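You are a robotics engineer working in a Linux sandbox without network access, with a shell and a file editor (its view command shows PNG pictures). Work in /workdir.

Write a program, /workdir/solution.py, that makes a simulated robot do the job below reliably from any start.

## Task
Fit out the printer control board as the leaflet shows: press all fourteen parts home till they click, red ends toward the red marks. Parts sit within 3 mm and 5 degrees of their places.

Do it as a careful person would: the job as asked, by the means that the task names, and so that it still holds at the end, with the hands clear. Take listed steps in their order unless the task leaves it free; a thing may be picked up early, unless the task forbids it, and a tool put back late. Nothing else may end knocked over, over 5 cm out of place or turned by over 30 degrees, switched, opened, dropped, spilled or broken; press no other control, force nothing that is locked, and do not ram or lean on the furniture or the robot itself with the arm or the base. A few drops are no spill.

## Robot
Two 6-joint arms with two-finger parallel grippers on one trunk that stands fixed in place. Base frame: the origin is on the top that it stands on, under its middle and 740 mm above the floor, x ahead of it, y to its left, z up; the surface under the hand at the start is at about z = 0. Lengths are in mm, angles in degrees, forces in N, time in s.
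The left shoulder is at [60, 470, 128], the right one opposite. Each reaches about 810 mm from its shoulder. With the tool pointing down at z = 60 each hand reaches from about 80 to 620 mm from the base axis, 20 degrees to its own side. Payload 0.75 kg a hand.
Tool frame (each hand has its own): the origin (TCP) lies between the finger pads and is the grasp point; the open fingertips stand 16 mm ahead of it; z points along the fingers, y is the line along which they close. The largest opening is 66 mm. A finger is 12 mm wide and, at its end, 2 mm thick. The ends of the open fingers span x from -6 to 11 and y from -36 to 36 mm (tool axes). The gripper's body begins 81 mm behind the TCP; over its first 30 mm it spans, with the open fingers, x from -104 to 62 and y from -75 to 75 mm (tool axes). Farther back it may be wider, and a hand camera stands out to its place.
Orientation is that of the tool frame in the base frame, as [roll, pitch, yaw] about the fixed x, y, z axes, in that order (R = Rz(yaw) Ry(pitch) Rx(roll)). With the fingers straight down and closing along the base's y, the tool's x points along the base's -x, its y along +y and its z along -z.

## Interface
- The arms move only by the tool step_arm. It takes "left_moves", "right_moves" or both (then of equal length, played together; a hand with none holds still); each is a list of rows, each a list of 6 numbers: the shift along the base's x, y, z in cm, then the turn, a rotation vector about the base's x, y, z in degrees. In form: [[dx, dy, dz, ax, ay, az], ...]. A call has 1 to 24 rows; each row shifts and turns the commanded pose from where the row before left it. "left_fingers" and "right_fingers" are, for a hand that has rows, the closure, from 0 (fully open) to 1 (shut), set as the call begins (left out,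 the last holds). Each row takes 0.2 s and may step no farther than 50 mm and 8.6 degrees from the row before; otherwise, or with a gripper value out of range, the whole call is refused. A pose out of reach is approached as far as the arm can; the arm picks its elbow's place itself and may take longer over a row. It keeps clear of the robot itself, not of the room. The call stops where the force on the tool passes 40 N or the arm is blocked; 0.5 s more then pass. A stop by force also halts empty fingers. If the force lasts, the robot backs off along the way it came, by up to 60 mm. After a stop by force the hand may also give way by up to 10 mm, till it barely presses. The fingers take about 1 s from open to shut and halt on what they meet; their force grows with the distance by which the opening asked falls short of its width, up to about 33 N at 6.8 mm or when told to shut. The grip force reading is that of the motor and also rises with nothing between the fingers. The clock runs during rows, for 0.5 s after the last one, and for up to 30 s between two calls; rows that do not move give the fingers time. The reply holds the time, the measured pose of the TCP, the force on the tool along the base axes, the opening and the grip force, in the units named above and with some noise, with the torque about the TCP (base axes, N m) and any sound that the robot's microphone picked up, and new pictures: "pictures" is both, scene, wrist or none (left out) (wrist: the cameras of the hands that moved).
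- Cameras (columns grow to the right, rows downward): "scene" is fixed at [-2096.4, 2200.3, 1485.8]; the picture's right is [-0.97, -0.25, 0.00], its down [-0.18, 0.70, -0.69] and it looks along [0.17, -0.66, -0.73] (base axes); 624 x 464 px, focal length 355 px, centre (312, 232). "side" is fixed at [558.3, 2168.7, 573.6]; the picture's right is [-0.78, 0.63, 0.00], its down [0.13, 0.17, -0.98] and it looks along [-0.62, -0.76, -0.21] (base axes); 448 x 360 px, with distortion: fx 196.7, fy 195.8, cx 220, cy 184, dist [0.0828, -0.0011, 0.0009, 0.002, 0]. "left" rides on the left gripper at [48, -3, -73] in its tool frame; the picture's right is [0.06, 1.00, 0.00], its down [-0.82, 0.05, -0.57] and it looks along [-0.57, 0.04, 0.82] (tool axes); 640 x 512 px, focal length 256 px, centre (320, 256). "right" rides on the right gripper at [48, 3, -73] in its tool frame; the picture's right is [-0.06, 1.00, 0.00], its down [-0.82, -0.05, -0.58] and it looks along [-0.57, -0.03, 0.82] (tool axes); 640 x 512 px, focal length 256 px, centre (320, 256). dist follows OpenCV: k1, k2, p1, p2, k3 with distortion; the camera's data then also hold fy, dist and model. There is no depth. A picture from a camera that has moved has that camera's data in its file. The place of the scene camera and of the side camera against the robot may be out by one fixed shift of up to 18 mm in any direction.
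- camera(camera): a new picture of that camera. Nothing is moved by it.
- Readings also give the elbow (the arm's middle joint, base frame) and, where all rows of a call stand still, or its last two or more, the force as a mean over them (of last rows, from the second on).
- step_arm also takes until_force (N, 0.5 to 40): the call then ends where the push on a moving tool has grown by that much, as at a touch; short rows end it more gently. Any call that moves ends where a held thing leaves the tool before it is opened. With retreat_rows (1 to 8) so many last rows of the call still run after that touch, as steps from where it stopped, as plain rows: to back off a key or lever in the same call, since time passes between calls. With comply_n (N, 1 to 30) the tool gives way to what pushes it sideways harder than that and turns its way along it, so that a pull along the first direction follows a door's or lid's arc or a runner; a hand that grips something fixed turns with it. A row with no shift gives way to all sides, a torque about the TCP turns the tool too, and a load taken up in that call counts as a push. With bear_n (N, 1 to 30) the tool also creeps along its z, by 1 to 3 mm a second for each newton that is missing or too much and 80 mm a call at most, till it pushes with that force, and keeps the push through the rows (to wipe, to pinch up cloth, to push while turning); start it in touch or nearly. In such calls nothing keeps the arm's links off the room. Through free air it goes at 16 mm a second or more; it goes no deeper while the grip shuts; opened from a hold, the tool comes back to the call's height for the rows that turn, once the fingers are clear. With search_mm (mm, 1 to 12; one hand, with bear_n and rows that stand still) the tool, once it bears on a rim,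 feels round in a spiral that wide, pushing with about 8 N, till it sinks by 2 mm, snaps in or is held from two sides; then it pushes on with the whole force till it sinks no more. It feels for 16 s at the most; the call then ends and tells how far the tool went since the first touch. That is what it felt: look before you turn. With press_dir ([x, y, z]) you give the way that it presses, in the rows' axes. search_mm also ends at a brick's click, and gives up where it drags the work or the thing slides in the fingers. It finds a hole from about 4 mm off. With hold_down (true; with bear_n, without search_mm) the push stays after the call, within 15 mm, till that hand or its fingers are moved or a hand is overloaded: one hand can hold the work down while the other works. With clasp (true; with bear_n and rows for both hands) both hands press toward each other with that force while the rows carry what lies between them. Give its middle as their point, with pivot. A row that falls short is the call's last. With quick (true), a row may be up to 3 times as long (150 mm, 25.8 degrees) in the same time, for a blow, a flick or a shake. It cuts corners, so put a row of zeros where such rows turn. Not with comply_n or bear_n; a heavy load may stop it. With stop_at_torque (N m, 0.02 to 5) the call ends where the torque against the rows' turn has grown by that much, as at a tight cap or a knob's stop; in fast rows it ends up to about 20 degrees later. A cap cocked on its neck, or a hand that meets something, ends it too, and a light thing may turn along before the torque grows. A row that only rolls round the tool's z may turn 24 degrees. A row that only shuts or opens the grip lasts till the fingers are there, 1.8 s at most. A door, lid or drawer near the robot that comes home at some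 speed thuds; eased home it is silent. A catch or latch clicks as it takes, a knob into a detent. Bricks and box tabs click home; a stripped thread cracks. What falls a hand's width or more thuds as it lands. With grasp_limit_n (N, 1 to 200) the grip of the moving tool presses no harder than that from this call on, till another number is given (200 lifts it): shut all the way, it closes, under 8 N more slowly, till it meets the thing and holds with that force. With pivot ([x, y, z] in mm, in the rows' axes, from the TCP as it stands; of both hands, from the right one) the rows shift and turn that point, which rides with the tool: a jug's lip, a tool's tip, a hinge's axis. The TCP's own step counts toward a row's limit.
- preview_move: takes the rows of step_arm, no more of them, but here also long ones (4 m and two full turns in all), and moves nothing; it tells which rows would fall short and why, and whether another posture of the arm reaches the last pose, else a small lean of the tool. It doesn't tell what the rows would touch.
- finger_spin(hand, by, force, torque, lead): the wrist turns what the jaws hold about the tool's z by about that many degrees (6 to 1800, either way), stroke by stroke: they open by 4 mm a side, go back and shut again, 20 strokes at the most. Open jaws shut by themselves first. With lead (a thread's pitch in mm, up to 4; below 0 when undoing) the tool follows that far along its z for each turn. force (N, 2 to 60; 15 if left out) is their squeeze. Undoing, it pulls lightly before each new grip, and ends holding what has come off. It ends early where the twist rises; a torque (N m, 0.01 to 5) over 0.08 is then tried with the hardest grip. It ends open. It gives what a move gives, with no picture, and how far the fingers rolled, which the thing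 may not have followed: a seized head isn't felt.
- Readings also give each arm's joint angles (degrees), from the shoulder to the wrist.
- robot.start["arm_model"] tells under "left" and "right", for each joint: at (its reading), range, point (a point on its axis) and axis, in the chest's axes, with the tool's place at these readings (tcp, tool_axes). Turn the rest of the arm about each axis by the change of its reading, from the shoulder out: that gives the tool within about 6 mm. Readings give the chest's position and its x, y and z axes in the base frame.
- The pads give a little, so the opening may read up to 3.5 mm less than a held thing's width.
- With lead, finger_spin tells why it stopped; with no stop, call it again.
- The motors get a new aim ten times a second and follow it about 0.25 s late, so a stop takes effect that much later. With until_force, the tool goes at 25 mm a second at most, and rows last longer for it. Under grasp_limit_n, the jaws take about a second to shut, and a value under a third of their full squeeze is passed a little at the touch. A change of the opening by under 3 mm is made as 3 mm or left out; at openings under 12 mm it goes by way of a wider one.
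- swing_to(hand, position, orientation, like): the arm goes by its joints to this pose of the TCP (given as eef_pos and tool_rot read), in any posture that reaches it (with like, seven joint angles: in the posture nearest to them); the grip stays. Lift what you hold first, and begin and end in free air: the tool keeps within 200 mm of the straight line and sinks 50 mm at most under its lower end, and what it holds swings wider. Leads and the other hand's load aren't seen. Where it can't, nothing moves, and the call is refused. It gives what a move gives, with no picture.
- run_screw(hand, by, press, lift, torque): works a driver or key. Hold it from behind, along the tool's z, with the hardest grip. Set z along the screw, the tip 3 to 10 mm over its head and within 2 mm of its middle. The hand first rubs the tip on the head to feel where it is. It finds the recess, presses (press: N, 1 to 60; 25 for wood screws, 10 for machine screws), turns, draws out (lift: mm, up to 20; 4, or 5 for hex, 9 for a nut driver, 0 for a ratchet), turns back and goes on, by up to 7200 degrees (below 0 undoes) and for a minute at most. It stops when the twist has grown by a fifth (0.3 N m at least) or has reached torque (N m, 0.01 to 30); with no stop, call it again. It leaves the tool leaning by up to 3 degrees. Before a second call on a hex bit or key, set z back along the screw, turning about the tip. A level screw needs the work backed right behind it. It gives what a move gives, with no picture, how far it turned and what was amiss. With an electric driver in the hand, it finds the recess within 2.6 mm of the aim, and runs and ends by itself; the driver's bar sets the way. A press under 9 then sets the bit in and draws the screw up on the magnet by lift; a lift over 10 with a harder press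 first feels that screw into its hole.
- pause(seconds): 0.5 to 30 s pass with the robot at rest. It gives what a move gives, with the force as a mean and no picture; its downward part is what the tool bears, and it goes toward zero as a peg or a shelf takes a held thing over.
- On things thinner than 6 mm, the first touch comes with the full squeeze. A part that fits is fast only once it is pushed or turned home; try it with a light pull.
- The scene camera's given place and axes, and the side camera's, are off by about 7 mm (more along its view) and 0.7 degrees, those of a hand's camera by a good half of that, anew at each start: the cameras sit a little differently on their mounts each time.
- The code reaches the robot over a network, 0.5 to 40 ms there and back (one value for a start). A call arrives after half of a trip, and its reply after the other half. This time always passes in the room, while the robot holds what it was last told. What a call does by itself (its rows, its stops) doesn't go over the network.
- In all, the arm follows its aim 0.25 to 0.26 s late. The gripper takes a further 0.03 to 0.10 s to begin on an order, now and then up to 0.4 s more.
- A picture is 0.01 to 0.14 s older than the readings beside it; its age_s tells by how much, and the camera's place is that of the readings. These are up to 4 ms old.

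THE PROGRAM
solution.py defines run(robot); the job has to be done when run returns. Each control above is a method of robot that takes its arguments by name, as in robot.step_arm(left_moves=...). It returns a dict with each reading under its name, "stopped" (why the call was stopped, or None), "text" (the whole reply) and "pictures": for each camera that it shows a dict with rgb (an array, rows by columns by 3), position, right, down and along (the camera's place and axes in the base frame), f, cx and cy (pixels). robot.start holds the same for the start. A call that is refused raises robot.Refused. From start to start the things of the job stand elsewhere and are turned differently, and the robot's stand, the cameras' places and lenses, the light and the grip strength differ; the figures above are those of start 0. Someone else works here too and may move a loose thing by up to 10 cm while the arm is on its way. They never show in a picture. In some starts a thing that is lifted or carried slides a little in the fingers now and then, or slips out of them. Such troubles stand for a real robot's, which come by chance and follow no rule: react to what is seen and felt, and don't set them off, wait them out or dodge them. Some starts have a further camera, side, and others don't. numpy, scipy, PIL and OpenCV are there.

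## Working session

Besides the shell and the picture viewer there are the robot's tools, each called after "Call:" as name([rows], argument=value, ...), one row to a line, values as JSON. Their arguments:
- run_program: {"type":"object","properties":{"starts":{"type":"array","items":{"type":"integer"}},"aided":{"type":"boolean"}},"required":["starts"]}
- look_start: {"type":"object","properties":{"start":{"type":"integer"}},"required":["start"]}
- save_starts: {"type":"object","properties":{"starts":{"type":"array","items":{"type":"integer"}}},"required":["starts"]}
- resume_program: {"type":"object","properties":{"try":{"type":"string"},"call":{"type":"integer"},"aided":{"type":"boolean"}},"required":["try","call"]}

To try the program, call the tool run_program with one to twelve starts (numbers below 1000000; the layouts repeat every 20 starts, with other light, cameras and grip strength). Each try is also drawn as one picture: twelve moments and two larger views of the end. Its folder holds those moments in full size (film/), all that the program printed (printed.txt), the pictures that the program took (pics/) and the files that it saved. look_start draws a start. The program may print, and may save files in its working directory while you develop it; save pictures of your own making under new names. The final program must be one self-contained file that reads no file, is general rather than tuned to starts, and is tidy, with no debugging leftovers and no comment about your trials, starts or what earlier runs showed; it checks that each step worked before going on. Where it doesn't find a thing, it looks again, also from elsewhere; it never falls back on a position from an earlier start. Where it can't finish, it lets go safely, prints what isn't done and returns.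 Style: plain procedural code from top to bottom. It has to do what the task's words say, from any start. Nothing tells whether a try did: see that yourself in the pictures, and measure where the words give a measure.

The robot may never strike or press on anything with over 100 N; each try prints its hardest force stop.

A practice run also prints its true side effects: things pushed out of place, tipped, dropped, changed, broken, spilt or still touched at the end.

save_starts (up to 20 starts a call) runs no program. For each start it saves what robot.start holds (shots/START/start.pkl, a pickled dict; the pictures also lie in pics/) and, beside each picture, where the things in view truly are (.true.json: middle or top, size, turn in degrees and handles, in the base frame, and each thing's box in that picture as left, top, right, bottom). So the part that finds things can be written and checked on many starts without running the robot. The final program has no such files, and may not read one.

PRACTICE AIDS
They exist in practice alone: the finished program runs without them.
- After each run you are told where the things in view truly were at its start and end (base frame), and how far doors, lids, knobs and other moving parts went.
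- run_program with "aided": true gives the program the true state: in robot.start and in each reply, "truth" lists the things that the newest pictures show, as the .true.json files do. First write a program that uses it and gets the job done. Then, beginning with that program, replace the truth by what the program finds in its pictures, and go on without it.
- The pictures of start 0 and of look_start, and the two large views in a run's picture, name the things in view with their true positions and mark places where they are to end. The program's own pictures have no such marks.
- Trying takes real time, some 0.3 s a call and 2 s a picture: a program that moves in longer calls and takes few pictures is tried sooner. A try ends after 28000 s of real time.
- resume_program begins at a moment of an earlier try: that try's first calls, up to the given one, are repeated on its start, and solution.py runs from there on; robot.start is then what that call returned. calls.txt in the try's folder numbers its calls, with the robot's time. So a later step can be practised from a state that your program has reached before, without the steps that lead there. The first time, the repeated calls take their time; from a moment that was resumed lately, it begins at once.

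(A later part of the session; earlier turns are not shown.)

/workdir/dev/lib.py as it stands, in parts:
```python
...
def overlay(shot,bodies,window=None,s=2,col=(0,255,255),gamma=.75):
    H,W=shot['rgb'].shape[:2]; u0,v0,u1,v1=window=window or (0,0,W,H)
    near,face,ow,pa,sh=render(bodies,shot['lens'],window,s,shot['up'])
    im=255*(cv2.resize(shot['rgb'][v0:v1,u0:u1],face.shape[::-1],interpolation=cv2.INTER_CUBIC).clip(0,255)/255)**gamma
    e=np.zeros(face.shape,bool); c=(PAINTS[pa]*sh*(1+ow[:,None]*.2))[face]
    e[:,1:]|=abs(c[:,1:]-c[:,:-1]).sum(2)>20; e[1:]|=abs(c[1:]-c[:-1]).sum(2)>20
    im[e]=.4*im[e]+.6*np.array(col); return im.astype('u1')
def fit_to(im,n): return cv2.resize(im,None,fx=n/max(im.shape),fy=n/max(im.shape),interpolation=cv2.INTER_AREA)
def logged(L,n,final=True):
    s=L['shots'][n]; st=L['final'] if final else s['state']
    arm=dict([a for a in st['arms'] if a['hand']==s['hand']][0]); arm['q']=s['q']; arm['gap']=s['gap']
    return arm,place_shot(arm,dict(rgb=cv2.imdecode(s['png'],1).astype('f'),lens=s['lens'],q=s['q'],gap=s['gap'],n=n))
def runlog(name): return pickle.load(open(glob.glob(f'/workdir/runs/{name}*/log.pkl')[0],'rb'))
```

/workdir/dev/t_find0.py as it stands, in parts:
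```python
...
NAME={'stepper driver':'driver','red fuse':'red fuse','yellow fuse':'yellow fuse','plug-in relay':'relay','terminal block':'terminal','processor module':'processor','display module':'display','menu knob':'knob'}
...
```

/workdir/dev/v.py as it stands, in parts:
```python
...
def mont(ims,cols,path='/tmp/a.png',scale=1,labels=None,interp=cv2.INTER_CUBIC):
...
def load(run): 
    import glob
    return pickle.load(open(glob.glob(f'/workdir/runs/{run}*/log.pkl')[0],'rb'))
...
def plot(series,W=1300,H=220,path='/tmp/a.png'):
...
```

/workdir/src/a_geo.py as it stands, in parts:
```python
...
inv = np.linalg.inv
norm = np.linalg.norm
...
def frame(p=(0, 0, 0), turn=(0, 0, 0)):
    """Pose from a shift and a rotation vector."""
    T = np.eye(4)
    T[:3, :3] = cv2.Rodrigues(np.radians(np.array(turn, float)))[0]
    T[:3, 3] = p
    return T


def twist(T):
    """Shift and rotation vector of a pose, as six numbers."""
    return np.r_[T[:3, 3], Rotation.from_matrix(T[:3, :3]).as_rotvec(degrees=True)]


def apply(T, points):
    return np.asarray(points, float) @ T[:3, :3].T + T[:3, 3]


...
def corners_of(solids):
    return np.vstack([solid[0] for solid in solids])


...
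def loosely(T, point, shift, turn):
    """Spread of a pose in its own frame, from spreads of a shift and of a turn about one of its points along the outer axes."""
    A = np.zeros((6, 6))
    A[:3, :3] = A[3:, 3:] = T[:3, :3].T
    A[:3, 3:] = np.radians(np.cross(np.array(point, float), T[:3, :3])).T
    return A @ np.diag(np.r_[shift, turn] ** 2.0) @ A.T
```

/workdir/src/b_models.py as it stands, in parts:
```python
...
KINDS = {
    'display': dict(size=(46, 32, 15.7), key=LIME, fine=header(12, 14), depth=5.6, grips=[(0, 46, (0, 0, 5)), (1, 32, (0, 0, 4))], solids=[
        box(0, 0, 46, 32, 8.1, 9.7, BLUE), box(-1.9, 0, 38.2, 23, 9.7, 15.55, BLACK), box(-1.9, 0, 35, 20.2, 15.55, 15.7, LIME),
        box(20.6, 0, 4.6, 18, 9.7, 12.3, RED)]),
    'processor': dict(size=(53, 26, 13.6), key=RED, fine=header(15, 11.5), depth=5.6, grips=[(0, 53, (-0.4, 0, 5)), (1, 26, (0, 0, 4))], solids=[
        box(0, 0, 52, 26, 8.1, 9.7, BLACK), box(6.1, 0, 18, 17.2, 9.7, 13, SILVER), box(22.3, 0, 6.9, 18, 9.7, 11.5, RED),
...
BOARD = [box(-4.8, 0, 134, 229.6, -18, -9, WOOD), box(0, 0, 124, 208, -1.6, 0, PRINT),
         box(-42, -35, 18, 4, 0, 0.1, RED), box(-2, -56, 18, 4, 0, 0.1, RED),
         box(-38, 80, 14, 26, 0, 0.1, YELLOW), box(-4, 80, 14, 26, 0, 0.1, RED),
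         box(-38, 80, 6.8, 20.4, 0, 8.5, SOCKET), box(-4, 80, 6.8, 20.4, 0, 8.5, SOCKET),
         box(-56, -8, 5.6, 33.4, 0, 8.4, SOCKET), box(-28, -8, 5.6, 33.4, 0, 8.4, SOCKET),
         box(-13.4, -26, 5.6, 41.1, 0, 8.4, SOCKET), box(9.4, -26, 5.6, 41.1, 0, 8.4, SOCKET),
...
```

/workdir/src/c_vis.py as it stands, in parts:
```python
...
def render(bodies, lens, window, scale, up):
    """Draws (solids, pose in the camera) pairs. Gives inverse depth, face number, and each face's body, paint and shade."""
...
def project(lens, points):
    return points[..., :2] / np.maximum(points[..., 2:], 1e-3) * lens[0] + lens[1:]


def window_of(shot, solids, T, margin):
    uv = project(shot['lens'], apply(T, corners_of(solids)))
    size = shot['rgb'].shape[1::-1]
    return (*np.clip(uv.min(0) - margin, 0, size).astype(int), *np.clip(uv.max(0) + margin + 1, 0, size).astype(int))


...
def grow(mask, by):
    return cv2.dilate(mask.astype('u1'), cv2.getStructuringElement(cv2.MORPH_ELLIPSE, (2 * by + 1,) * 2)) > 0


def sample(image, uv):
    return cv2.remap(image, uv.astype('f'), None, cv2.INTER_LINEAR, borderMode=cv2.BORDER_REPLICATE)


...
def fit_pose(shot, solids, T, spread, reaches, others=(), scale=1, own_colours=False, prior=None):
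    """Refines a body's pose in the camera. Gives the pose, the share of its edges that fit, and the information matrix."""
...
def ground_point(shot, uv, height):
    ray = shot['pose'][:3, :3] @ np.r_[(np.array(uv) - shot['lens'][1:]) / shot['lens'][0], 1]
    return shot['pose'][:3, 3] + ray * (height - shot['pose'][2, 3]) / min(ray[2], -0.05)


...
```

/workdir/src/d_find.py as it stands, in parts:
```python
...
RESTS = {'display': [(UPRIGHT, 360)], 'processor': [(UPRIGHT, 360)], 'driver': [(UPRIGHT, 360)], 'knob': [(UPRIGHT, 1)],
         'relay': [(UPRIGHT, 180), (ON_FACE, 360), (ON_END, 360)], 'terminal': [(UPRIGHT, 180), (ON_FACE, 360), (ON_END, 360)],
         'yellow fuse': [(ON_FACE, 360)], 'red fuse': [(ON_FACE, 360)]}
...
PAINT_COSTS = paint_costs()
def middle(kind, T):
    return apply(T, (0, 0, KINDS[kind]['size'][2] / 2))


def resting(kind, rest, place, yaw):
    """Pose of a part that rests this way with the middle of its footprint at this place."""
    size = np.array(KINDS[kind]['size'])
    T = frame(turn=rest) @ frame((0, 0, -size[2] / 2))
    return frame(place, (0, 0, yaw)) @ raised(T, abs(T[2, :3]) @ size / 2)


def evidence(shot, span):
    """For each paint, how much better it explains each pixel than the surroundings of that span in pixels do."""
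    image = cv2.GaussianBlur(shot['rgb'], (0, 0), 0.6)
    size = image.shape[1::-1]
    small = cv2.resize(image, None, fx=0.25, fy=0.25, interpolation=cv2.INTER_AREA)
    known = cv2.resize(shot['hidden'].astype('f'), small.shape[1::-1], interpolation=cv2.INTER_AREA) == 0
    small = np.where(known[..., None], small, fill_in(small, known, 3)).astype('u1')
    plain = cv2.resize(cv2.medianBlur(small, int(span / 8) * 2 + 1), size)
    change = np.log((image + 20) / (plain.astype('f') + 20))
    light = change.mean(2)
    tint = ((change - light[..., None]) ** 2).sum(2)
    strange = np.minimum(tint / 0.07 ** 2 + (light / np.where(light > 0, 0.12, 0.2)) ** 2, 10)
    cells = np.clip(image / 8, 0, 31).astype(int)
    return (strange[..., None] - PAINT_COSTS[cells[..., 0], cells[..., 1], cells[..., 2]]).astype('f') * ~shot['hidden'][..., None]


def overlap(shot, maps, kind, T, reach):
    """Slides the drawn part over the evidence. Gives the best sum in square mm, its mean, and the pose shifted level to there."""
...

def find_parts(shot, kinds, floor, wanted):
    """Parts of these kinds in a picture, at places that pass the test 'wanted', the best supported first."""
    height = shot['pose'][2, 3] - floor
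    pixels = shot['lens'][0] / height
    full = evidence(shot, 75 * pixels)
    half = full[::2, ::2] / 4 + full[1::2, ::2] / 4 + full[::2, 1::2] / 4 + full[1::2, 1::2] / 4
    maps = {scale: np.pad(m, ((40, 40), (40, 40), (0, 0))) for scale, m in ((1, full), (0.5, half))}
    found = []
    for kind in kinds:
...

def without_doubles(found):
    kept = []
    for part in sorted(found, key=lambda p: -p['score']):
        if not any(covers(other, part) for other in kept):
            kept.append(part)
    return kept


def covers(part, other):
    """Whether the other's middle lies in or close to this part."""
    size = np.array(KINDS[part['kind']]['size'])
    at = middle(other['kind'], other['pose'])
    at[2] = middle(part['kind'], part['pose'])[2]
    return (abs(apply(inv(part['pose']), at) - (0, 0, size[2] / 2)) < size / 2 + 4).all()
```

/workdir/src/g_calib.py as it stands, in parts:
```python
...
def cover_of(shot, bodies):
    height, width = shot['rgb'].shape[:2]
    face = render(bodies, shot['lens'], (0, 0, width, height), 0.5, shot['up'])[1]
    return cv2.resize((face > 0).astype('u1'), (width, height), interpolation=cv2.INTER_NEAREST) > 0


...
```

Call:
run_program(starts=[101,126,153,176,119,148], aided=true)

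```text
start 101: the program ran to its end; ended at 322 s after 74 calls; force stops 0; side effects: none; picture: runs/013_start101/film.png
truly, at the start (base frame, mm): stepper driver middle [486.0, 97.0, 12.0], turned 148.0 degrees; stepper driver middle [451.0, -3.0, 14.0], turned -177.0 degrees; plug-in relay middle [383.0, 254.0, 17.0], turned 38.0 degrees; yellow fuse middle [483.0, -96.0, 5.0], turned 157.0 degrees; plug-in relay middle [293.0, 221.0, 17.0], turned -44.0 degrees; terminal block middle [505.0, 46.0, 9.0], turned -163.0 degrees; terminal block middle [472.0, -55.0, 14.0], turned 60.0 degrees; terminal block middle [282.0, -204.0, 12.0], turned 80.0 degrees; display module middle [243.0, 58.0, 10.0], turned 13.0 degrees; leaflet middle [616.0, 66.0, 133.0], turned -89.0 degrees; scrap tray middle [350.0, 383.0, 13.0], turned -90.0 degrees; new gear middle [215.0, 453.0, 9.0], turned -90.0 degrees
truly, at the end (base frame, mm): stepper driver middle [130.0, 17.0, 12.0], turned -6.0 degrees; stepper driver middle [486.0, 97.0, 12.0], turned 148.0 degrees; stepper driver middle [451.0, -3.0, 14.0], turned -177.0 degrees; stepper driver middle [111.0, 170.0, 12.0], turned 112.0 degrees; red fuse middle [155.0, 57.0, 3.0], turned -1.0 degrees; plug-in relay middle [383.0, 254.0, 17.0], turned 38.0 degrees; yellow fuse middle [483.0, -96.0, 5.0], turned 157.0 degrees; terminal block middle [505.0, 46.0, 9.0], turned -163.0 degrees; terminal block middle [472.0, -55.0, 14.0], turned 60.0 degrees; terminal block middle [282.0, -204.0, 12.0], turned 80.0 degrees; processor module middle [162.0, -59.0, 7.0], turned 112.0 degrees; display module middle [243.0, 58.0, 10.0], turned 13.0 degrees; menu knob middle [181.0, 176.0, 9.0], turned -50.0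 degrees; scrap tray middle [350.0, 383.0, 13.0], turned -90.0 degrees; leaflet middle [616.0, 66.0, 133.0], turned -89.0 degrees
True 7 True 14 board [350.1   47.71  19.89   0.03  -0.04  -0.2 ] [0.3  0.2  0.25 0.11 0.26 0.06]
[245, 246] [351, 314, 245, 219, 152, 148, 117, 104, 83, 45, 32, 30, 29] unseen 82
14
cpu 27 pics 45

start 126: the program ran to its end; ended at 348 s after 81 calls; force stops 0; side effects: none; picture: runs/013_start126/film.png
truly, at the start (base frame, mm): stepper driver middle [225.0, 211.0, 14.0], turned -4.0 degrees; stepper driver middle [367.0, 127.0, 14.0], turned -137.0 degrees; stepper driver middle [212.0, 137.0, 14.0], turned -112.0 degrees; stepper driver middle [169.0, 205.0, 14.0], turned 9.0 degrees; red fuse middle [122.0, -135.0, 3.0], turned 67.0 degrees; plug-in relay middle [322.0, 126.0, 17.0], turned -53.0 degrees; yellow fuse middle [337.0, 176.0, 5.0], turned 139.0 degrees; plug-in relay middle [482.0, 248.0, 15.0], turned -123.0 degrees; terminal block middle [212.0, -173.0, 17.0], turned -109.0 degrees; terminal block middle [69.0, -130.0, 12.0], turned 176.0 degrees; terminal block middle [380.0, -2.0, 14.0], turned -171.0 degrees; processor module middle [87.0, 106.0, 7.0], turned 23.0 degrees; display module middle [140.0, 27.0, 10.0], turned -144.0 degrees; menu knob middle [418.0, -117.0, 10.0], turned 106.0 degrees; scrap tray middle [300.0, 333.0, 13.0], turned -90.0 degrees; new gear middle [165.0, 402.0, 9.0], turned -90.0 degrees
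truly, at the end (base frame, mm): stepper driver middle [225.0, 211.0, 14.0], turned -4.0 degrees; stepper driver middle [367.0, 127.0, 14.0], turned -137.0 degrees; stepper driver middle [212.0, 137.0, 14.0], turned -112.0 degrees; stepper driver middle [169.0, 205.0, 14.0], turned 9.0 degrees; red fuse middle [122.0, -135.0, 3.0], turned 67.0 degrees; plug-in relay middle [322.0, 126.0, 17.0], turned -53.0 degrees; yellow fuse middle [337.0, 176.0, 5.0], turned 139.0 degrees; plug-in relay middle [482.0, 248.0, 15.0], turned -123.0 degrees; terminal block middle [212.0, -173.0, 17.0], turned -109.0 degrees; terminal block middle [69.0, -130.0, 12.0], turned 176.0 degrees; terminal block middle [380.0, -2.0, 14.0], turned -171.0 degrees; processor module middle [42.0, 193.0, 7.0], turned 31.0 degrees; display module middle [140.0, 27.0, 10.0], turned -144.0 degrees; menu knob middle [418.0, -117.0, 10.0], turned 106.0 degrees; new gear middle [165.0, 402.0, 9.0], turned -90.0 degrees; scrap tray middle [300.0, 333.0, 13.0], turned -90.0 degrees
True 7 True 14 board [292.85  -1.11  19.81   0.23  -0.01   0.71] [0.23 0.3  0.43 0.1  0.3  0.05]
[236, 236] [365, 288, 259, 267, 143, 111, 64, 55, 54, 40, 27] unseen 360
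14
cpu 26 pics 43

start 153: the program ran to its end; ended at 310 s after 73 calls; force stops 0; side effects: none; picture: runs/013_start153/film.png
truly, at the start (base frame, mm): stepper driver middle [199.0, -80.0, 14.0], turned 49.0 degrees; stepper driver middle [205.0, 22.0, 14.0], turned -35.0 degrees; stepper driver middle [459.0, 169.0, 14.0], turned -19.0 degrees; red fuse middle [231.0, -251.0, 5.0], turned -35.0 degrees; plug-in relay middle [338.0, -286.0, 13.0], turned -146.0 degrees; yellow fuse middle [483.0, -135.0, 5.0], turned -152.0 degrees; plug-in relay middle [476.0, 80.0, 17.0], turned 92.0 degrees; terminal block middle [169.0, -216.0, 12.0], turned 176.0 degrees; terminal block middle [336.0, -419.0, 7.0], turned 155.0 degrees; processor module middle [449.0, -15.0, 9.0], turned 26.0 degrees; display module middle [374.0, -11.0, 10.0], turned 172.0 degrees; menu knob middle [250.0, 18.0, 10.0], turned 25.0 degrees; scrap tray middle [350.0, 183.0, 13.0], turned -90.0 degrees; new gear middle [215.0, 253.0, 9.0], turned -90.0 degrees; worn gear middle [405.0, 338.0, 9.0], turned -90.0 degrees; leaflet middle [620.0, -155.0, 133.0], turned -91.0 degrees
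truly, at the end (base frame, mm): stepper driver middle [199.0, -80.0, 14.0], turned 49.0 degrees; stepper driver middle [433.0, -87.0, 14.0], turned -128.0 degrees; stepper driver middle [205.0, 22.0, 14.0], turned -35.0 degrees; stepper driver middle [459.0, 169.0, 14.0], turned -19.0 degrees; red fuse middle [231.0, -251.0, 5.0], turned -35.0 degrees; plug-in relay middle [338.0, -286.0, 13.0], turned -146.0 degrees; yellow fuse middle [483.0, -135.0, 5.0], turned -152.0 degrees; plug-in relay middle [476.0, 80.0, 17.0], turned 92.0 degrees; terminal block middle [336.0, -419.0, 7.0], turned 155.0 degrees; processor module middle [449.0, -15.0, 9.0], turned 26.0 degrees; display module middle [374.0, -11.0, 10.0], turned 172.0 degrees; menu knob middle [250.0, 18.0, 10.0], turned 25.0 degrees; new gear middle [215.0, 253.0, 9.0], turned -90.0 degrees; cooling fan middle [380.0, 488.0, 7.0], turned -90.0 degrees; scrap tray middle [350.0, 183.0, 13.0], turned -90.0 degrees; leaflet middle [620.0, -155.0, 133.0], turned -91.0 degrees
True 7 True 14 board [ 343.28 -154.84   19.45    0.01   -0.19   -0.02] [0.17 0.19 0.23 0.11 0.2  0.05]
[249, 248] [409, 320, 257, 227, 198, 176, 81, 72, 73, 46, 39, 29, 24] unseen 89
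14
cpu 26 pics 45

start 176: the program ran to its end; ended at 329 s after 76 calls; force stops 0; side effects: none; picture: runs/013_start176/film.png
truly, at the start (base frame, mm): stepper driver middle [504.0, 180.0, 12.0], turned -40.0 degrees; stepper driver middle [319.0, 79.0, 14.0], turned -78.0 degrees; stepper driver middle [251.0, 25.0, 14.0], turned 96.0 degrees; plug-in relay middle [424.0, 182.0, 17.0], turned 159.0 degrees; yellow fuse middle [281.0, -180.0, 5.0], turned -5.0 degrees; plug-in relay middle [389.0, 94.0, 17.0], turned 156.0 degrees; terminal block middle [465.0, 45.0, 14.0], turned 169.0 degrees; display module middle [442.0, -161.0, 10.0], turned 18.0 degrees; menu knob middle [286.0, 136.0, 10.0], turned 127.0 degrees; scrap tray middle [350.0, 283.0, 13.0], turned -90.0 degrees; leaflet middle [611.0, -130.0, 133.0], turned -90.0 degrees; worn gear middle [405.0, 438.0, 9.0], turned -90.0 degrees
truly, at the end (base frame, mm): stepper driver middle [504.0, 180.0, 12.0], turned -40.0 degrees; stepper driver middle [319.0, 79.0, 14.0], turned -78.0 degrees; stepper driver middle [251.0, 25.0, 14.0], turned 96.0 degrees; red fuse middle [162.0, -7.0, 3.0], turned 47.0 degrees; plug-in relay middle [424.0, 182.0, 17.0], turned 159.0 degrees; yellow fuse middle [281.0, -180.0, 5.0], turned -5.0 degrees; plug-in relay middle [389.0, 94.0, 17.0], turned 156.0 degrees; terminal block middle [201.0, -3.0, 14.0], turned -4.0 degrees; terminal block middle [465.0, 45.0, 14.0], turned 169.0 degrees; terminal block middle [204.0, -159.0, 14.0], turned -103.0 degrees; processor module middle [164.0, -259.0, 7.0], turned -60.0 degrees; display module middle [442.0, -161.0, 10.0], turned 18.0 degrees; menu knob middle [286.0, 136.0, 10.0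], turned 127.0 degrees; new gear middle [215.0, 353.0, 9.0], turned -90.0 degrees; scrap tray middle [350.0, 283.0, 13.0], turned -90.0 degrees; worn gear middle [405.0, 438.0, 9.0], turned -90.0 degrees
True 7 True 14 board [339.03 -51.81  17.48  -0.15   0.02   0.15] [0.49 0.5  0.41 0.12 0.35 0.13]
[248, 245] [387, 281, 262, 244, 199, 176, 77, 71, 84, 47, 31, 29] unseen 111
14
cpu 27 pics 44

start 119: the program ran to its end; ended at 338 s after 81 calls; force stops 0; side effects: none; picture: runs/013_start119/film.png
truly, at the start (base frame, mm): stepper driver middle [269.0, -2.0, 14.0], turned 61.0 degrees; stepper driver middle [428.0, -25.0, 14.0], turned -89.0 degrees; stepper driver middle [370.0, 76.0, 14.0], turned -66.0 degrees; red fuse middle [480.0, -232.0, 5.0], turned 120.0 degrees; plug-in relay middle [446.0, -188.0, 17.0], turned 124.0 degrees; plug-in relay middle [363.0, -11.0, 10.0], turned 20.0 degrees; terminal block middle [455.0, -278.0, 14.0], turned 124.0 degrees; terminal block middle [202.0, -92.0, 14.0], turned 64.0 degrees; terminal block middle [378.0, 13.0, 14.0], turned 95.0 degrees; processor module middle [541.0, 103.0, 7.0], turned 112.0 degrees; display module middle [318.0, 67.0, 10.0], turned -96.0 degrees; menu knob middle [263.0, -404.0, 8.0], turned -61.0 degrees; scrap tray middle [350.0, 183.0, 13.0], turned -90.0 degrees; leaflet middle [615.0, -182.0, 133.0], turned -88.0 degrees; worn gear middle [405.0, 338.0, 9.0], turned -90.0 degrees; leaflet middle [619.0, 368.0, 133.0], turned -90.0 degrees
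truly, at the end (base frame, mm): stepper driver middle [269.0, -2.0, 14.0], turned 61.0 degrees; stepper driver middle [428.0, -25.0, 14.0], turned -89.0 degrees; stepper driver middle [370.0, 76.0, 14.0], turned -66.0 degrees; stepper driver middle [156.0, -194.0, 12.0], turned -45.0 degrees; plug-in relay middle [446.0, -188.0, 17.0], turned 124.0 degrees; yellow fuse middle [77.0, -165.0, 3.0], turned -167.0 degrees; plug-in relay middle [363.0, -11.0, 10.0], turned 20.0 degrees; terminal block middle [455.0, -278.0, 14.0], turned 124.0 degrees; terminal block middle [202.0, -92.0, 14.0], turned 64.0 degrees; terminal block middle [378.0, 13.0, 14.0], turned 95.0 degrees; display module middle [318.0, 67.0, 10.0], turned -96.0 degrees; menu knob middle [263.0, -404.0, 8.0], turned -61.0 degrees; scrap tray middle [350.0, 183.0, 13.0], turned -90.0 degrees; leaflet middle [615.0, -182.0, 133.0], turned -88.0 degrees; leaflet middle [619.0, 368.0, 133.0], turned -90.0 degrees
True 7 True 14 board [ 345.66 -151.05   18.74    0.05    0.06    0.11] [0.3  0.15 0.23 0.18 0.24 0.05]
[248, 247] [420, 314, 242, 263, 172, 127, 113, 117, 87, 54, 47, 28] unseen 113
14
cpu 25 pics 44

start 148: the program ran to its end; ended at 330 s after 83 calls; force stops 0; side effects: none; picture: runs/013_start148/film.png
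truly, at the start (base frame, mm): stepper driver middle [516.0, 231.0, 12.0], turned 51.0 degrees; stepper driver middle [373.0, 190.0, 14.0], turned -156.0 degrees; stepper driver middle [248.0, 86.0, 14.0], turned -154.0 degrees; plug-in relay middle [339.0, 136.0, 10.0], turned -180.0 degrees; terminal block middle [311.0, -289.0, 12.0], turned 29.0 degrees; terminal block middle [463.0, -119.0, 14.0], turned 54.0 degrees; processor module middle [427.0, 233.0, 9.0], turned -106.0 degrees; display module middle [244.0, -62.0, 10.0], turned -20.0 degrees; scrap tray middle [350.0, 333.0, 13.0], turned -90.0 degrees; leaflet middle [623.0, -20.0, 133.0], turned -90.0 degrees; new gear middle [215.0, 402.0, 9.0], turned -90.0 degrees; worn gear middle [405.0, 487.0, 9.0], turned -90.0 degrees
truly, at the end (base frame, mm): stepper driver middle [516.0, 231.0, 12.0], turned 51.0 degrees; stepper driver middle [373.0, 190.0, 14.0], turned -156.0 degrees; stepper driver middle [248.0, 86.0, 14.0], turned -154.0 degrees; red fuse middle [91.0, -202.0, 3.0], turned -17.0 degrees; plug-in relay middle [339.0, 136.0, 10.0], turned -180.0 degrees; yellow fuse middle [102.0, -111.0, 3.0], turned -42.0 degrees; plug-in relay middle [165.0, 182.0, 11.0], turned 135.0 degrees; terminal block middle [311.0, -289.0, 12.0], turned 29.0 degrees; terminal block middle [142.0, -117.0, 12.0], turned 88.0 degrees; processor module middle [427.0, 233.0, 9.0], turned -106.0 degrees; display module middle [244.0, -62.0, 10.0], turned -20.0 degrees; menu knob middle [192.0, 5.0, 10.0], turned 105.0 degrees; scrap tray middle [350.0, 333.0, 13.0], turned -90.0 degrees; worn gear middle [405.0, 487.0, 9.0], turned -90.0 degrees; cooling fan middle [380.0, 638.0, 7.0], turned -90.0 degrees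; leaflet middle [623.0, -20.0, 133.0], turned -90.0 degrees
True 7 True 14 board [345.96   1.46  17.74  -0.01   0.08   0.65] [0.23 0.29 0.15 0.12 0.36 0.06]
[249, 248] [363, 290, 256, 245, 176, 122, 118, 83, 70, 51, 34, 31] unseen 92
14
cpu 25 pics 44
```

```bash
cd /workdir && cat > dev/t1.py <<'E'
from lib import *
ser=[]
for r in sorted(glob.glob('runs/013*')):
    L=runlog(r[5:]); B=L['final']['board']
    X,Y=np.meshgrid(np.arange(120,230,1.),np.arange(-110,111,4.),indexing='ij'); P=apply(B,np.stack([X,Y,X*0-20],-1))
    ys=[]
    for n in range(L['survey0']):
        arm,s=logged(L,n); uv=project(s['lens'],apply(inv(s['pose']),P))
        ok=sample((~s['hidden']).astype('f'),uv-.5)*((uv>0)&(uv<(640,512))).all(-1)>.99
        g=np.where(ok,sample(s['rgb'],uv-.5).min(2),np.nan)
        if (ok[20:80].all(0)).sum()>15: ys.append(np.nanmedian(g[:,ok[20:80].all(0)],1))
    lf=[t for s in L['shots'] for t in s['truth'] if t['name']=='leaflet' and abs(t['centre'][1])<300]
    ser.append((f"{r} foot {lf[0]['centre'][0]-96.5-(345 if B[0,3]>320 else 295) if lf else None} n={len(ys)}",ys[:6]))
plot(ser,1100,150)
E
./py dev/t1.py 2>/dev/null
```

```text
(no output)
```

View /tmp/a.png

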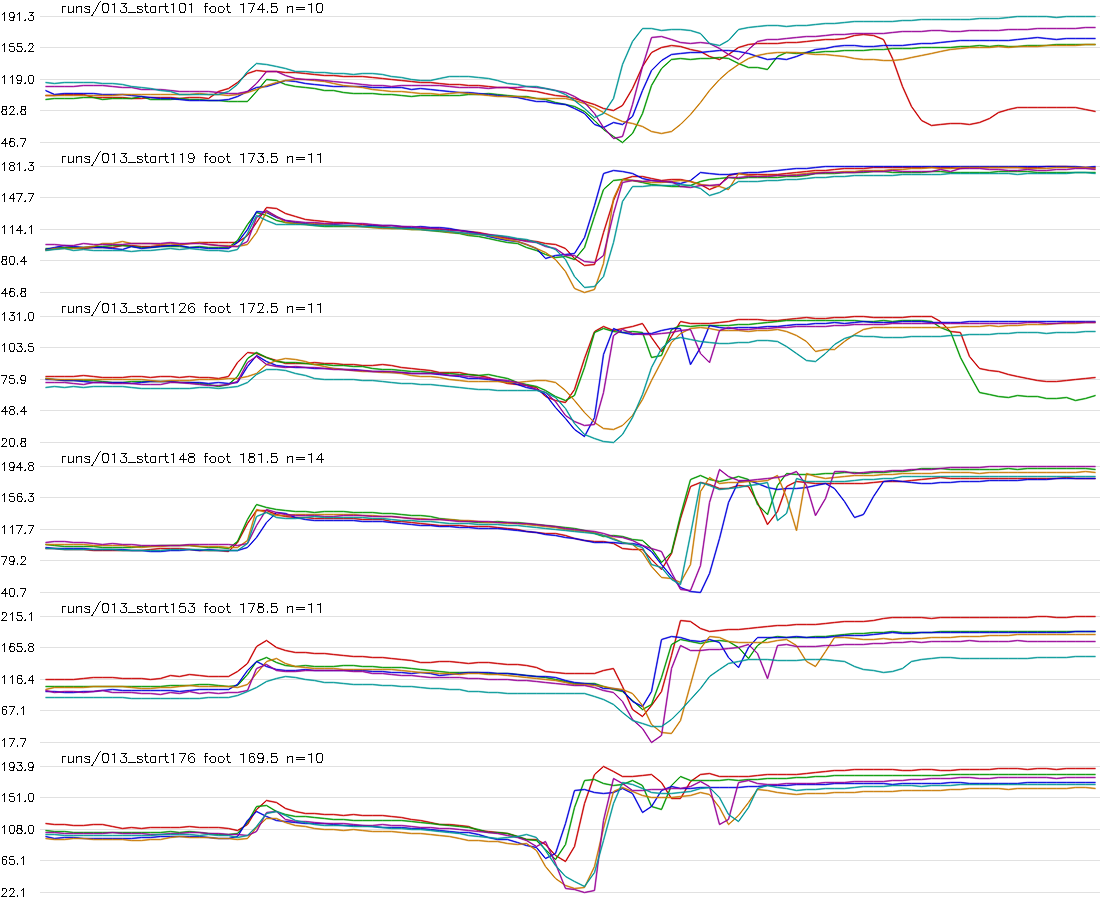

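```bash
cd /workdir && python3 - <<'E'
p='src/d_find.py'; s=open(p).read()
s=s.replace('''def evidence(shot, span):
    """For each paint, how much better it explains each pixel than the surroundings of that span in pixels do."""
    image = cv2.GaussianBlur(shot['rgb'], (0, 0), 0.6)
    size = image.shape[1::-1]
    small = cv2.resize(image, None, fx=0.25, fy=0.25, interpolation=cv2.INTER_AREA)
    known = cv2.resize(shot['hidden'].astype('f'), small.shape[1::-1], interpolation=cv2.INTER_AREA) == 0''','''def evidence(shot, span, covered):
    """How much each pixel stands out from its surroundings of that span, and how much better each paint explains it."""
    image = cv2.GaussianBlur(shot['rgb'], (0, 0), 0.6)
    size = image.shape[1::-1]
    small = cv2.resize(image, None, fx=0.25, fy=0.25, interpolation=cv2.INTER_AREA)
    known = cv2.resize(covered.astype('f'), small.shape[1::-1], interpolation=cv2.INTER_AREA) == 0''')
s=s.replace('''    return (strange[..., None] - PAINT_COSTS[cells[..., 0], cells[..., 1], cells[..., 2]]).astype('f') * ~shot['hidden'][..., None]
''','''    support = strange[..., None] - PAINT_COSTS[cells[..., 0], cells[..., 1], cells[..., 2]]
    return strange.astype('f') * ~covered, support.astype('f') * ~covered[..., None]
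''')
i=s.index('def find_parts'); j=s.index('def without_doubles')
s=s[:i]+'''def fit_loose(shot, kind, T, scenery, spread, reaches):
    """Refines the pose of a part on the table by its edges. Gives the pose and the share of edges that fit."""
    C = inv(shot['pose'])
    T, edges, _ = fit_pose(shot, KINDS[kind]['solids'], C @ T, loosely(T, (0, 0, KINDS[kind]['size'][2] / 2), *spread), reaches, scenery, 2, True)
    return shot['pose'] @ T, edges


def judge(shot, maps, strange, scenery, kind, T):
    """Refines a guess and rates it by its edges, its colours and how much of the outline it explains."""
    solids, C = KINDS[kind]['solids'], inv(shot['pose'])
    pixels = shot['lens'][0] / apply(C, middle(kind, T))[2]
    T, edges = fit_loose(shot, kind, T, scenery, ((3, 3, 1), (1, 1, 10)), (4, 3, 2) if pixels > 1.4 else (3, 2))
    score, mean, _ = overlap(shot, maps, kind, T, 0)
    window = u0, v0, u1, v1 = window_of(shot, solids, C @ T, 6 * pixels + 2)
    if min(u1 - u0, v1 - v0) < 8:
        return None
    near, face, owners, paints, shades = render([(solids, C @ T)], shot['lens'], window, 1, shot['up'])
    real = shot['rgb'][v0:v1, u0:u1]; hid = shot['hidden'][v0:v1, u0:u1]
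    inside = face > 0
    ring = grow(inside, int(4 * pixels + 1)) & ~grow(inside, 1) & ~hid
    size = np.array(KINDS[kind]['size'])
    uv = project(shot['lens'], apply(C @ T, corners_of(solids)))
    whole = np.mean(sample((~shot['hidden']).astype('f'), uv[None])[0] * ((uv > 0) & (uv < shot['rgb'].shape[1::-1])).all(1))
    g = cv2.GaussianBlur(np.log(real + 25), (0, 0), 0.6); g = np.sqrt((cv2.Sobel(g, -1, 1, 0) ** 2 + cv2.Sobel(g, -1, 0, 1) ** 2).sum(2)) / 8
    rim = grow(inside, 1) & grow(~inside, 1) & ~hid
    ring2 = grow(inside, int(4 * pixels + 2)) & ~grow(inside, 3) & ~hid
    st = strange[v0:v1, u0:u1]
    return dict(kind=kind, pose=T, score=score, mean=mean, edges=edges, pixels=pixels, whole=whole, halo=st[ring].sum() / (ring.sum() + 1),
                fill=st[inside & ~hid].sum() / ((inside & ~hid).sum() + 1), rim=g[rim].sum() / (rim.sum() + 1), clutter=g[ring2].sum() / (ring2.sum() + 1),
                extra=np.minimum(g[ring2], 0.2).sum() / pixels)


def find_parts(shot, kinds, floor, wanted, scenery):
    """Parts of these kinds in a picture, at places that pass the test 'wanted', the best supported first."""
    pixels = shot['lens'][0] / (shot['pose'][2, 3] - floor)
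    strange, full = evidence(shot, 75 * pixels, shot['hidden'] | grow(cover_of(shot, scenery), 2))
    half = full[::2, ::2] / 4 + full[1::2, ::2] / 4 + full[::2, 1::2] / 4 + full[1::2, 1::2] / 4
    maps = {scale: np.pad(m, ((40, 40), (40, 40), (0, 0))) for scale, m in ((1, full), (0.5, half))}
    found = []
    for kind in kinds:
        key = KINDS[kind]['key']
        spot = corners_of([s for s in KINDS[kind]['solids'] if s[2] == key]).mean(0)
        blobs = cv2.GaussianBlur(np.maximum(full[..., key], 0), (0, 0), (1.5 if kind == 'processor' else 3.5) * pixels)
        peaks = (blobs == cv2.dilate(blobs, np.ones((int(16 * pixels),) * 2))) & (blobs > 1.2)
        peaks = [(u, v) for v, u in sorted(zip(*np.nonzero(peaks)), key=lambda at: -blobs[at]) if wanted(ground_point(shot, (u, v), floor + 10))]
        for uv in peaks[:12]:
            for rest, period in RESTS[kind]:
                tried = []
                for yaw in range(0, period, 20):
                    T = resting(kind, rest, (0, 0, floor), yaw)
                    T = frame(ground_point(shot, uv, apply(T, spot)[2]) - apply(T, spot)) @ T
                    tried.append((*overlap(shot, maps, kind, T, 7), yaw))
                for k in range(2):
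                    score, mean, T, yaw = max(tried, key=lambda t: t[0])
                    tried = [t for t in tried if abs((t[3] - yaw + period / 2) % period - period / 2) > 45 and t[0] > 0.75 * score]
                    if mean > 0.3:
                        for turn in (7, -7):
                            about = frame(middle(kind, T))
                            score, mean, T = max((score, mean, T), overlap(shot, maps, kind, about @ frame(turn=(0, 0, turn)) @ inv(about) @ T, 2), key=lambda t: t[0])
                        found.append(judge(shot, maps, strange, scenery, kind, T))
                    if not tried:
                        break
    return [f for f in found if f]


'''+s[j:]
open(p,'w').write(s)
E
cat > dev/t_feat.py <<'E'
from lib import *
from t_find0 import NAME
import multiprocessing as mp
cv2.setNumThreads(1)
def one(r):
    L=runlog(r[5:]); B=L['final']['board']; out=[]
    lf=[t for s in L['shots'] for t in s['truth'] if t['name']=='leaflet' and abs(t['centre'][1])<300][0]['centre'][0]-96.5
    for n in range(L['survey0'],len(L['shots'])):
        arm,s=logged(L,n); t0=time.process_time(); tg=L['shots'][n].get('target')
        def wanted(p):
            b=apply(inv(B),p)
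            if tg and norm(p[:2]-tg['centre'][:2])>70: return False
            return 20<p[0]<lf+35 and -460<p[1]<430 and (abs(b[0])>60 or abs(b[1])>105) and norm(p-s['pose'][:3,3])<400
        F=find_parts(s,KINDS,B[2,3]-19,wanted,[(BOARD,inv(s['pose'])@B)])
        out.append(dict(run=r,n=n,close=bool(tg),found=F,truth=[t for t in L['shots'][n]['truth'] if t['name'] in NAME and wanted(np.array(t['centre']))],cpu=time.process_time()-t0,target=tg))
    return out
if __name__=='__main__':
    with mp.Pool(2) as p: R=sum(p.map(one,sorted(glob.glob('runs/013*')),1),[])
    pickle.dump(R,open('/tmp/feat.pkl','wb')); print(np.mean([r['cpu'] for r in R if r['close']]),np.mean([r['cpu'] for r in R if not r['close']]),sum(len(r['found']) for r in R))
E
time ./py dev/t_feat.py
```

```text
1.952962126154763 4.636501793205479 17132
real	4m25.887s
user	8m25.173s
sys	0m1.216s
```

```bash
cd /workdir && cat > dev/t_lab.py <<'E'
from lib import *
from t_find0 import NAME
def label(f,truth):
    c=middle(f['kind'],f['pose'])
    for i,t in enumerate(truth):
        if norm(c[:2]-t['centre'][:2])<14 and NAME[t['name']]==f['kind']:
            h=abs(f['pose'][2,:3])@KINDS[f['kind']]['size']
            if abs(h-(t['foot_top_z'][1]-t['foot_top_z'][0]))>2.4: return 1,i
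            if f['kind'] in('display','processor','driver'):
                d=(twist(f['pose'])[5]-t['yaw']+(90 if f['kind']=='driver' else 0)+180)%360-180
                if abs(d)>8: return 1,i
            elif f['kind']!='knob':
                ax=f['pose'][:3,0] if abs(f['pose'][2,0])<.5 else f['pose'][:3,2]
                d=(np.degrees(np.arctan2(ax[1],ax[0]))-t['yaw']+45)%90-45; f['d']=(np.degrees(np.arctan2(ax[1],ax[0]))-t['yaw']+90)%180-90
                if abs(d)>8: return 1,i
            return 2,i
    return 0,-1
R=pickle.load(open('/tmp/feat.pkl','rb'))
for r in R:
    for f in r['found']: f['lab'],f['ti']=label(f,r['truth']); f['r']=r
if __name__=='__main__':
  K=['mean','edges','halo','fill','rim','clutter','whole']
  for close in (1,0):
    print('close',close,K)
    for kind in KINDS:
        best={}
        for r in R:
            if r['close']==close:
                for f in r['found']:
                    if f['kind']==kind and f['lab']==2 and f['whole']>.9:
                        k=(r['run'],r['n'],f['ti'])
                        if k not in best or f['edges']+f['mean']/8>best[k]['edges']+best[k]['mean']/8: best[k]=f
        P=np.array([[f[k] for k in K] for f in best.values()]); N=np.array([[f[k] for k in K] for r in R if r['close']==close for f in r['found'] if f['kind']==kind and f['lab']==0 and f['whole']>.9])
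        print(f'{kind:12s}',len(P),'p5',np.percentile(P,5,0)[:6],'med',np.median(P,0)[:6],'| neg',len(N),np.percentile(N,99,0)[:2] if len(N) else '')
E
./py dev/t_lab.py
```

```text
close 1 ['mean', 'edges', 'halo', 'fill', 'rim', 'clutter', 'whole']
display      7 p5 [5.6  0.49 2.63 8.94 0.24 0.04] med [5.91 0.61 4.47 9.26 0.31 0.05] | neg 101 [5.73 0.68]
processor    6 p5 [3.29 0.31 1.95 5.88 0.15 0.04] med [4.98 0.62 3.19 7.4  0.19 0.05] | neg 477 [5.62 0.3 ]
driver       34 p5 [3.98 0.64 0.98 9.   0.14 0.04] med [4.9  0.77 2.93 9.81 0.25 0.05] | neg 340 [6.14 0.46]
relay        18 p5 [4.39 0.53 1.29 7.88 0.18 0.03] med [6.69 0.82 2.84 9.75 0.28 0.06] | neg 685 [3.23 0.63]
yellow fuse  11 p5 [4.33 0.87 1.03 9.5  0.37 0.03] med [5.77 0.95 2.67 9.98 0.53 0.04] | neg 383 [4.28 0.94]
red fuse     10 p5 [5.21 0.89 0.8  9.85 0.28 0.02] med [6.99 0.92 2.31 9.97 0.37 0.04] | neg 389 [4.95 0.96]
knob         6 p5 [5.98 0.72 1.63 8.75 0.11 0.04] med [7.98 0.91 2.67 9.41 0.19 0.05] | neg 270 [7.45 0.39]
terminal     25 p5 [4.92 0.76 1.65 9.31 0.17 0.03] med [5.63 0.86 3.52 9.93 0.28 0.05] | neg 855 [4.66 0.57]
close 0 ['mean', 'edges', 'halo', 'fill', 'rim', 'clutter', 'whole']
display      16 p5 [4.26 0.91 1.92 8.31 0.19 0.05] med [5.76 0.96 3.35 9.24 0.3  0.09] | neg 374 [4.54 0.79]
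processor    10 p5 [3.89 0.6  0.72 6.04 0.16 0.04] med [5.42 0.78 3.12 7.85 0.23 0.05] | neg 641 [7.01 0.81]
driver       67 p5 [3.37 0.55 1.16 8.68 0.14 0.03] med [5.74 0.77 2.25 9.76 0.24 0.07] | neg 983 [6.08 0.56]
relay        35 p5 [3.89 0.54 0.81 6.46 0.16 0.03] med [6.42 0.77 2.45 9.65 0.22 0.06] | neg 2119 [5.65 0.66]
yellow fuse  23 p5 [3.77 0.78 0.26 8.93 0.25 0.02] med [5.63 0.94 1.77 9.74 0.41 0.04] | neg 1074 [5.56 0.89]
red fuse     18 p5 [4.92 0.81 0.46 8.46 0.19 0.02] med [5.97 0.96 1.5  9.87 0.34 0.04] | neg 1118 [7.61 0.9 ]
knob         16 p5 [5.91 0.84 0.36 8.15 0.17 0.02] med [6.72 0.98 1.45 9.42 0.28 0.05] | neg 643 [8.03 0.74]
terminal     55 p5 [3.51 0.67 1.7  9.12 0.16 0.04] med [5.02 0.82 2.95 9.83 0.26 0.07] | neg 2435 [5.   0.58]
```

```bash
cd /workdir && cat > dev/t_lr.py <<'E'
from t_lab import *
from scipy.optimize import minimize
Ls={}
def shot_of(r):
    if r['run'] not in Ls: Ls[r['run']]=runlog(r['run'][5:])
    return logged(Ls[r['run']],r['n'])[1]
for r in R:
    if r['run'] not in Ls: Ls[r['run']]=runlog(r['run'][5:])
    r['truth']=[t for t in Ls[r['run']]['shots'][r['n']]['truth'] if t['name'] in NAME]
    for f in r['found']: f['lab'],f['ti']=label(f,r['truth'])
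F=[f for r in R for f in r['found'] if f['whole']>.6]
def feats(f): return [1,f['edges'],f['mean'],f['halo'],f['fill'],np.log(f['rim']+.01),np.log(f['clutter']+.01),f['whole'],np.log(f['pixels']),np.log(max(f['score'],50))]
X=np.array([feats(f) for f in F]); y=np.array([f['lab']==2 for f in F])*1.
def fit(cols):
    A=X[:,cols]; w=minimize(lambda w:(np.logaddexp(0,A@w)-y*(A@w)).sum()+.01*w[1:]@w[1:],np.zeros(len(cols)),jac=lambda w:A.T@(1/(1+np.exp(-A@w))-y)+.02*np.r_[0,w[1:]]); return w.x,w.fun
for cols in ([0,1,2],[0,1,2,3],[0,1,2,6],[0,1,2,4],[0,1,2,9],[0,1,2,3,9],[0,1,2,3,8,9],[0,1,2,3,7,8,9],list(range(10))): print(cols,*fit(cols))
cols=eval(sys.argv[1]); w,_=fit(cols)
for f,x in zip(F,X): f['q']=x[cols]@w
ims=[];lab=[];stat=[]
for r in R:
    kept=[]
    for f in sorted([f for f in r['found'] if 'q' in f],key=lambda f:-f['q']):
        if not any(covers(o,f) or covers(f,o) for o in kept): kept.append(f)
    for f in kept:
        stat.append((f['lab'],f['q'],r['close']))
        if (f['lab']!=2 and f['q']>-1.5) or (f['lab']==2 and f['q']<-2):
            s=shot_of(r); b=(KINDS[f['kind']]['solids'],inv(s['pose'])@f['pose']); ims.append(fit_to(overlay(s,[b],window_of(s,*b,8),4),140)); lab.append(f"{f['lab']}{f['kind'][:3]} {f['q']:.1f} {f['edges']:.2f}")
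S=np.array(stat)
for c in (1,0): print(c,[np.histogram(S[(S[:,0]==l)&(S[:,2]==c),1],[-99,-4,-3,-2,-1,0,1,2,99])[0] for l in (2,1,0)])
mont(ims[:66],11,labels=lab)
E
./py dev/t_lr.py "[0,1,2,3,8,9]"
```

```text
[0, 1, 2] [-11.05   9.22   0.83] 811.185779324549
[0, 1, 2, 3] [-9.61  8.16  0.88 -0.29] 783.8510308386193
[0, 1, 2, 6] [-11.93   8.91   0.83  -0.43] 807.6165676642578
[0, 1, 2, 4] [-9.21  9.34  0.93 -0.26] 800.1723961202212
[0, 1, 2, 9] [-15.82   9.32   0.63   0.74] 798.225475144444
[0, 1, 2, 3, 9] [-13.79   8.32   0.7   -0.27   0.64] 774.5221262213421
[0, 1, 2, 3, 8, 9] [-13.74   8.24   0.71  -0.29   1.21   0.62] 761.1027026278207
[0, 1, 2, 3, 7, 8, 9] [-11.75   8.22   0.72  -0.3   -1.86   1.22   0.59] 759.3421991443475
[0, 1, 2, 3, 4, 5, 6, 7, 8, 9] [-8.27  7.97  0.83 -0.37 -0.13  0.43  0.49 -1.94  1.49  0.52] 750.2416695157303
1 [array([ 1,  0,  2,  4, 12, 27, 22, 54]), array([2, 0, 0, 1, 0, 0, 1, 1]), array([167,  16,   5,   0,   1,   0,   0,   0])]
0 [array([ 1,  4,  5,  8, 43, 55, 64, 86]), array([2, 0, 3, 2, 1, 2, 2, 1]), array([744,  95,  44,  15,  12,  10,   3,   0])]
```

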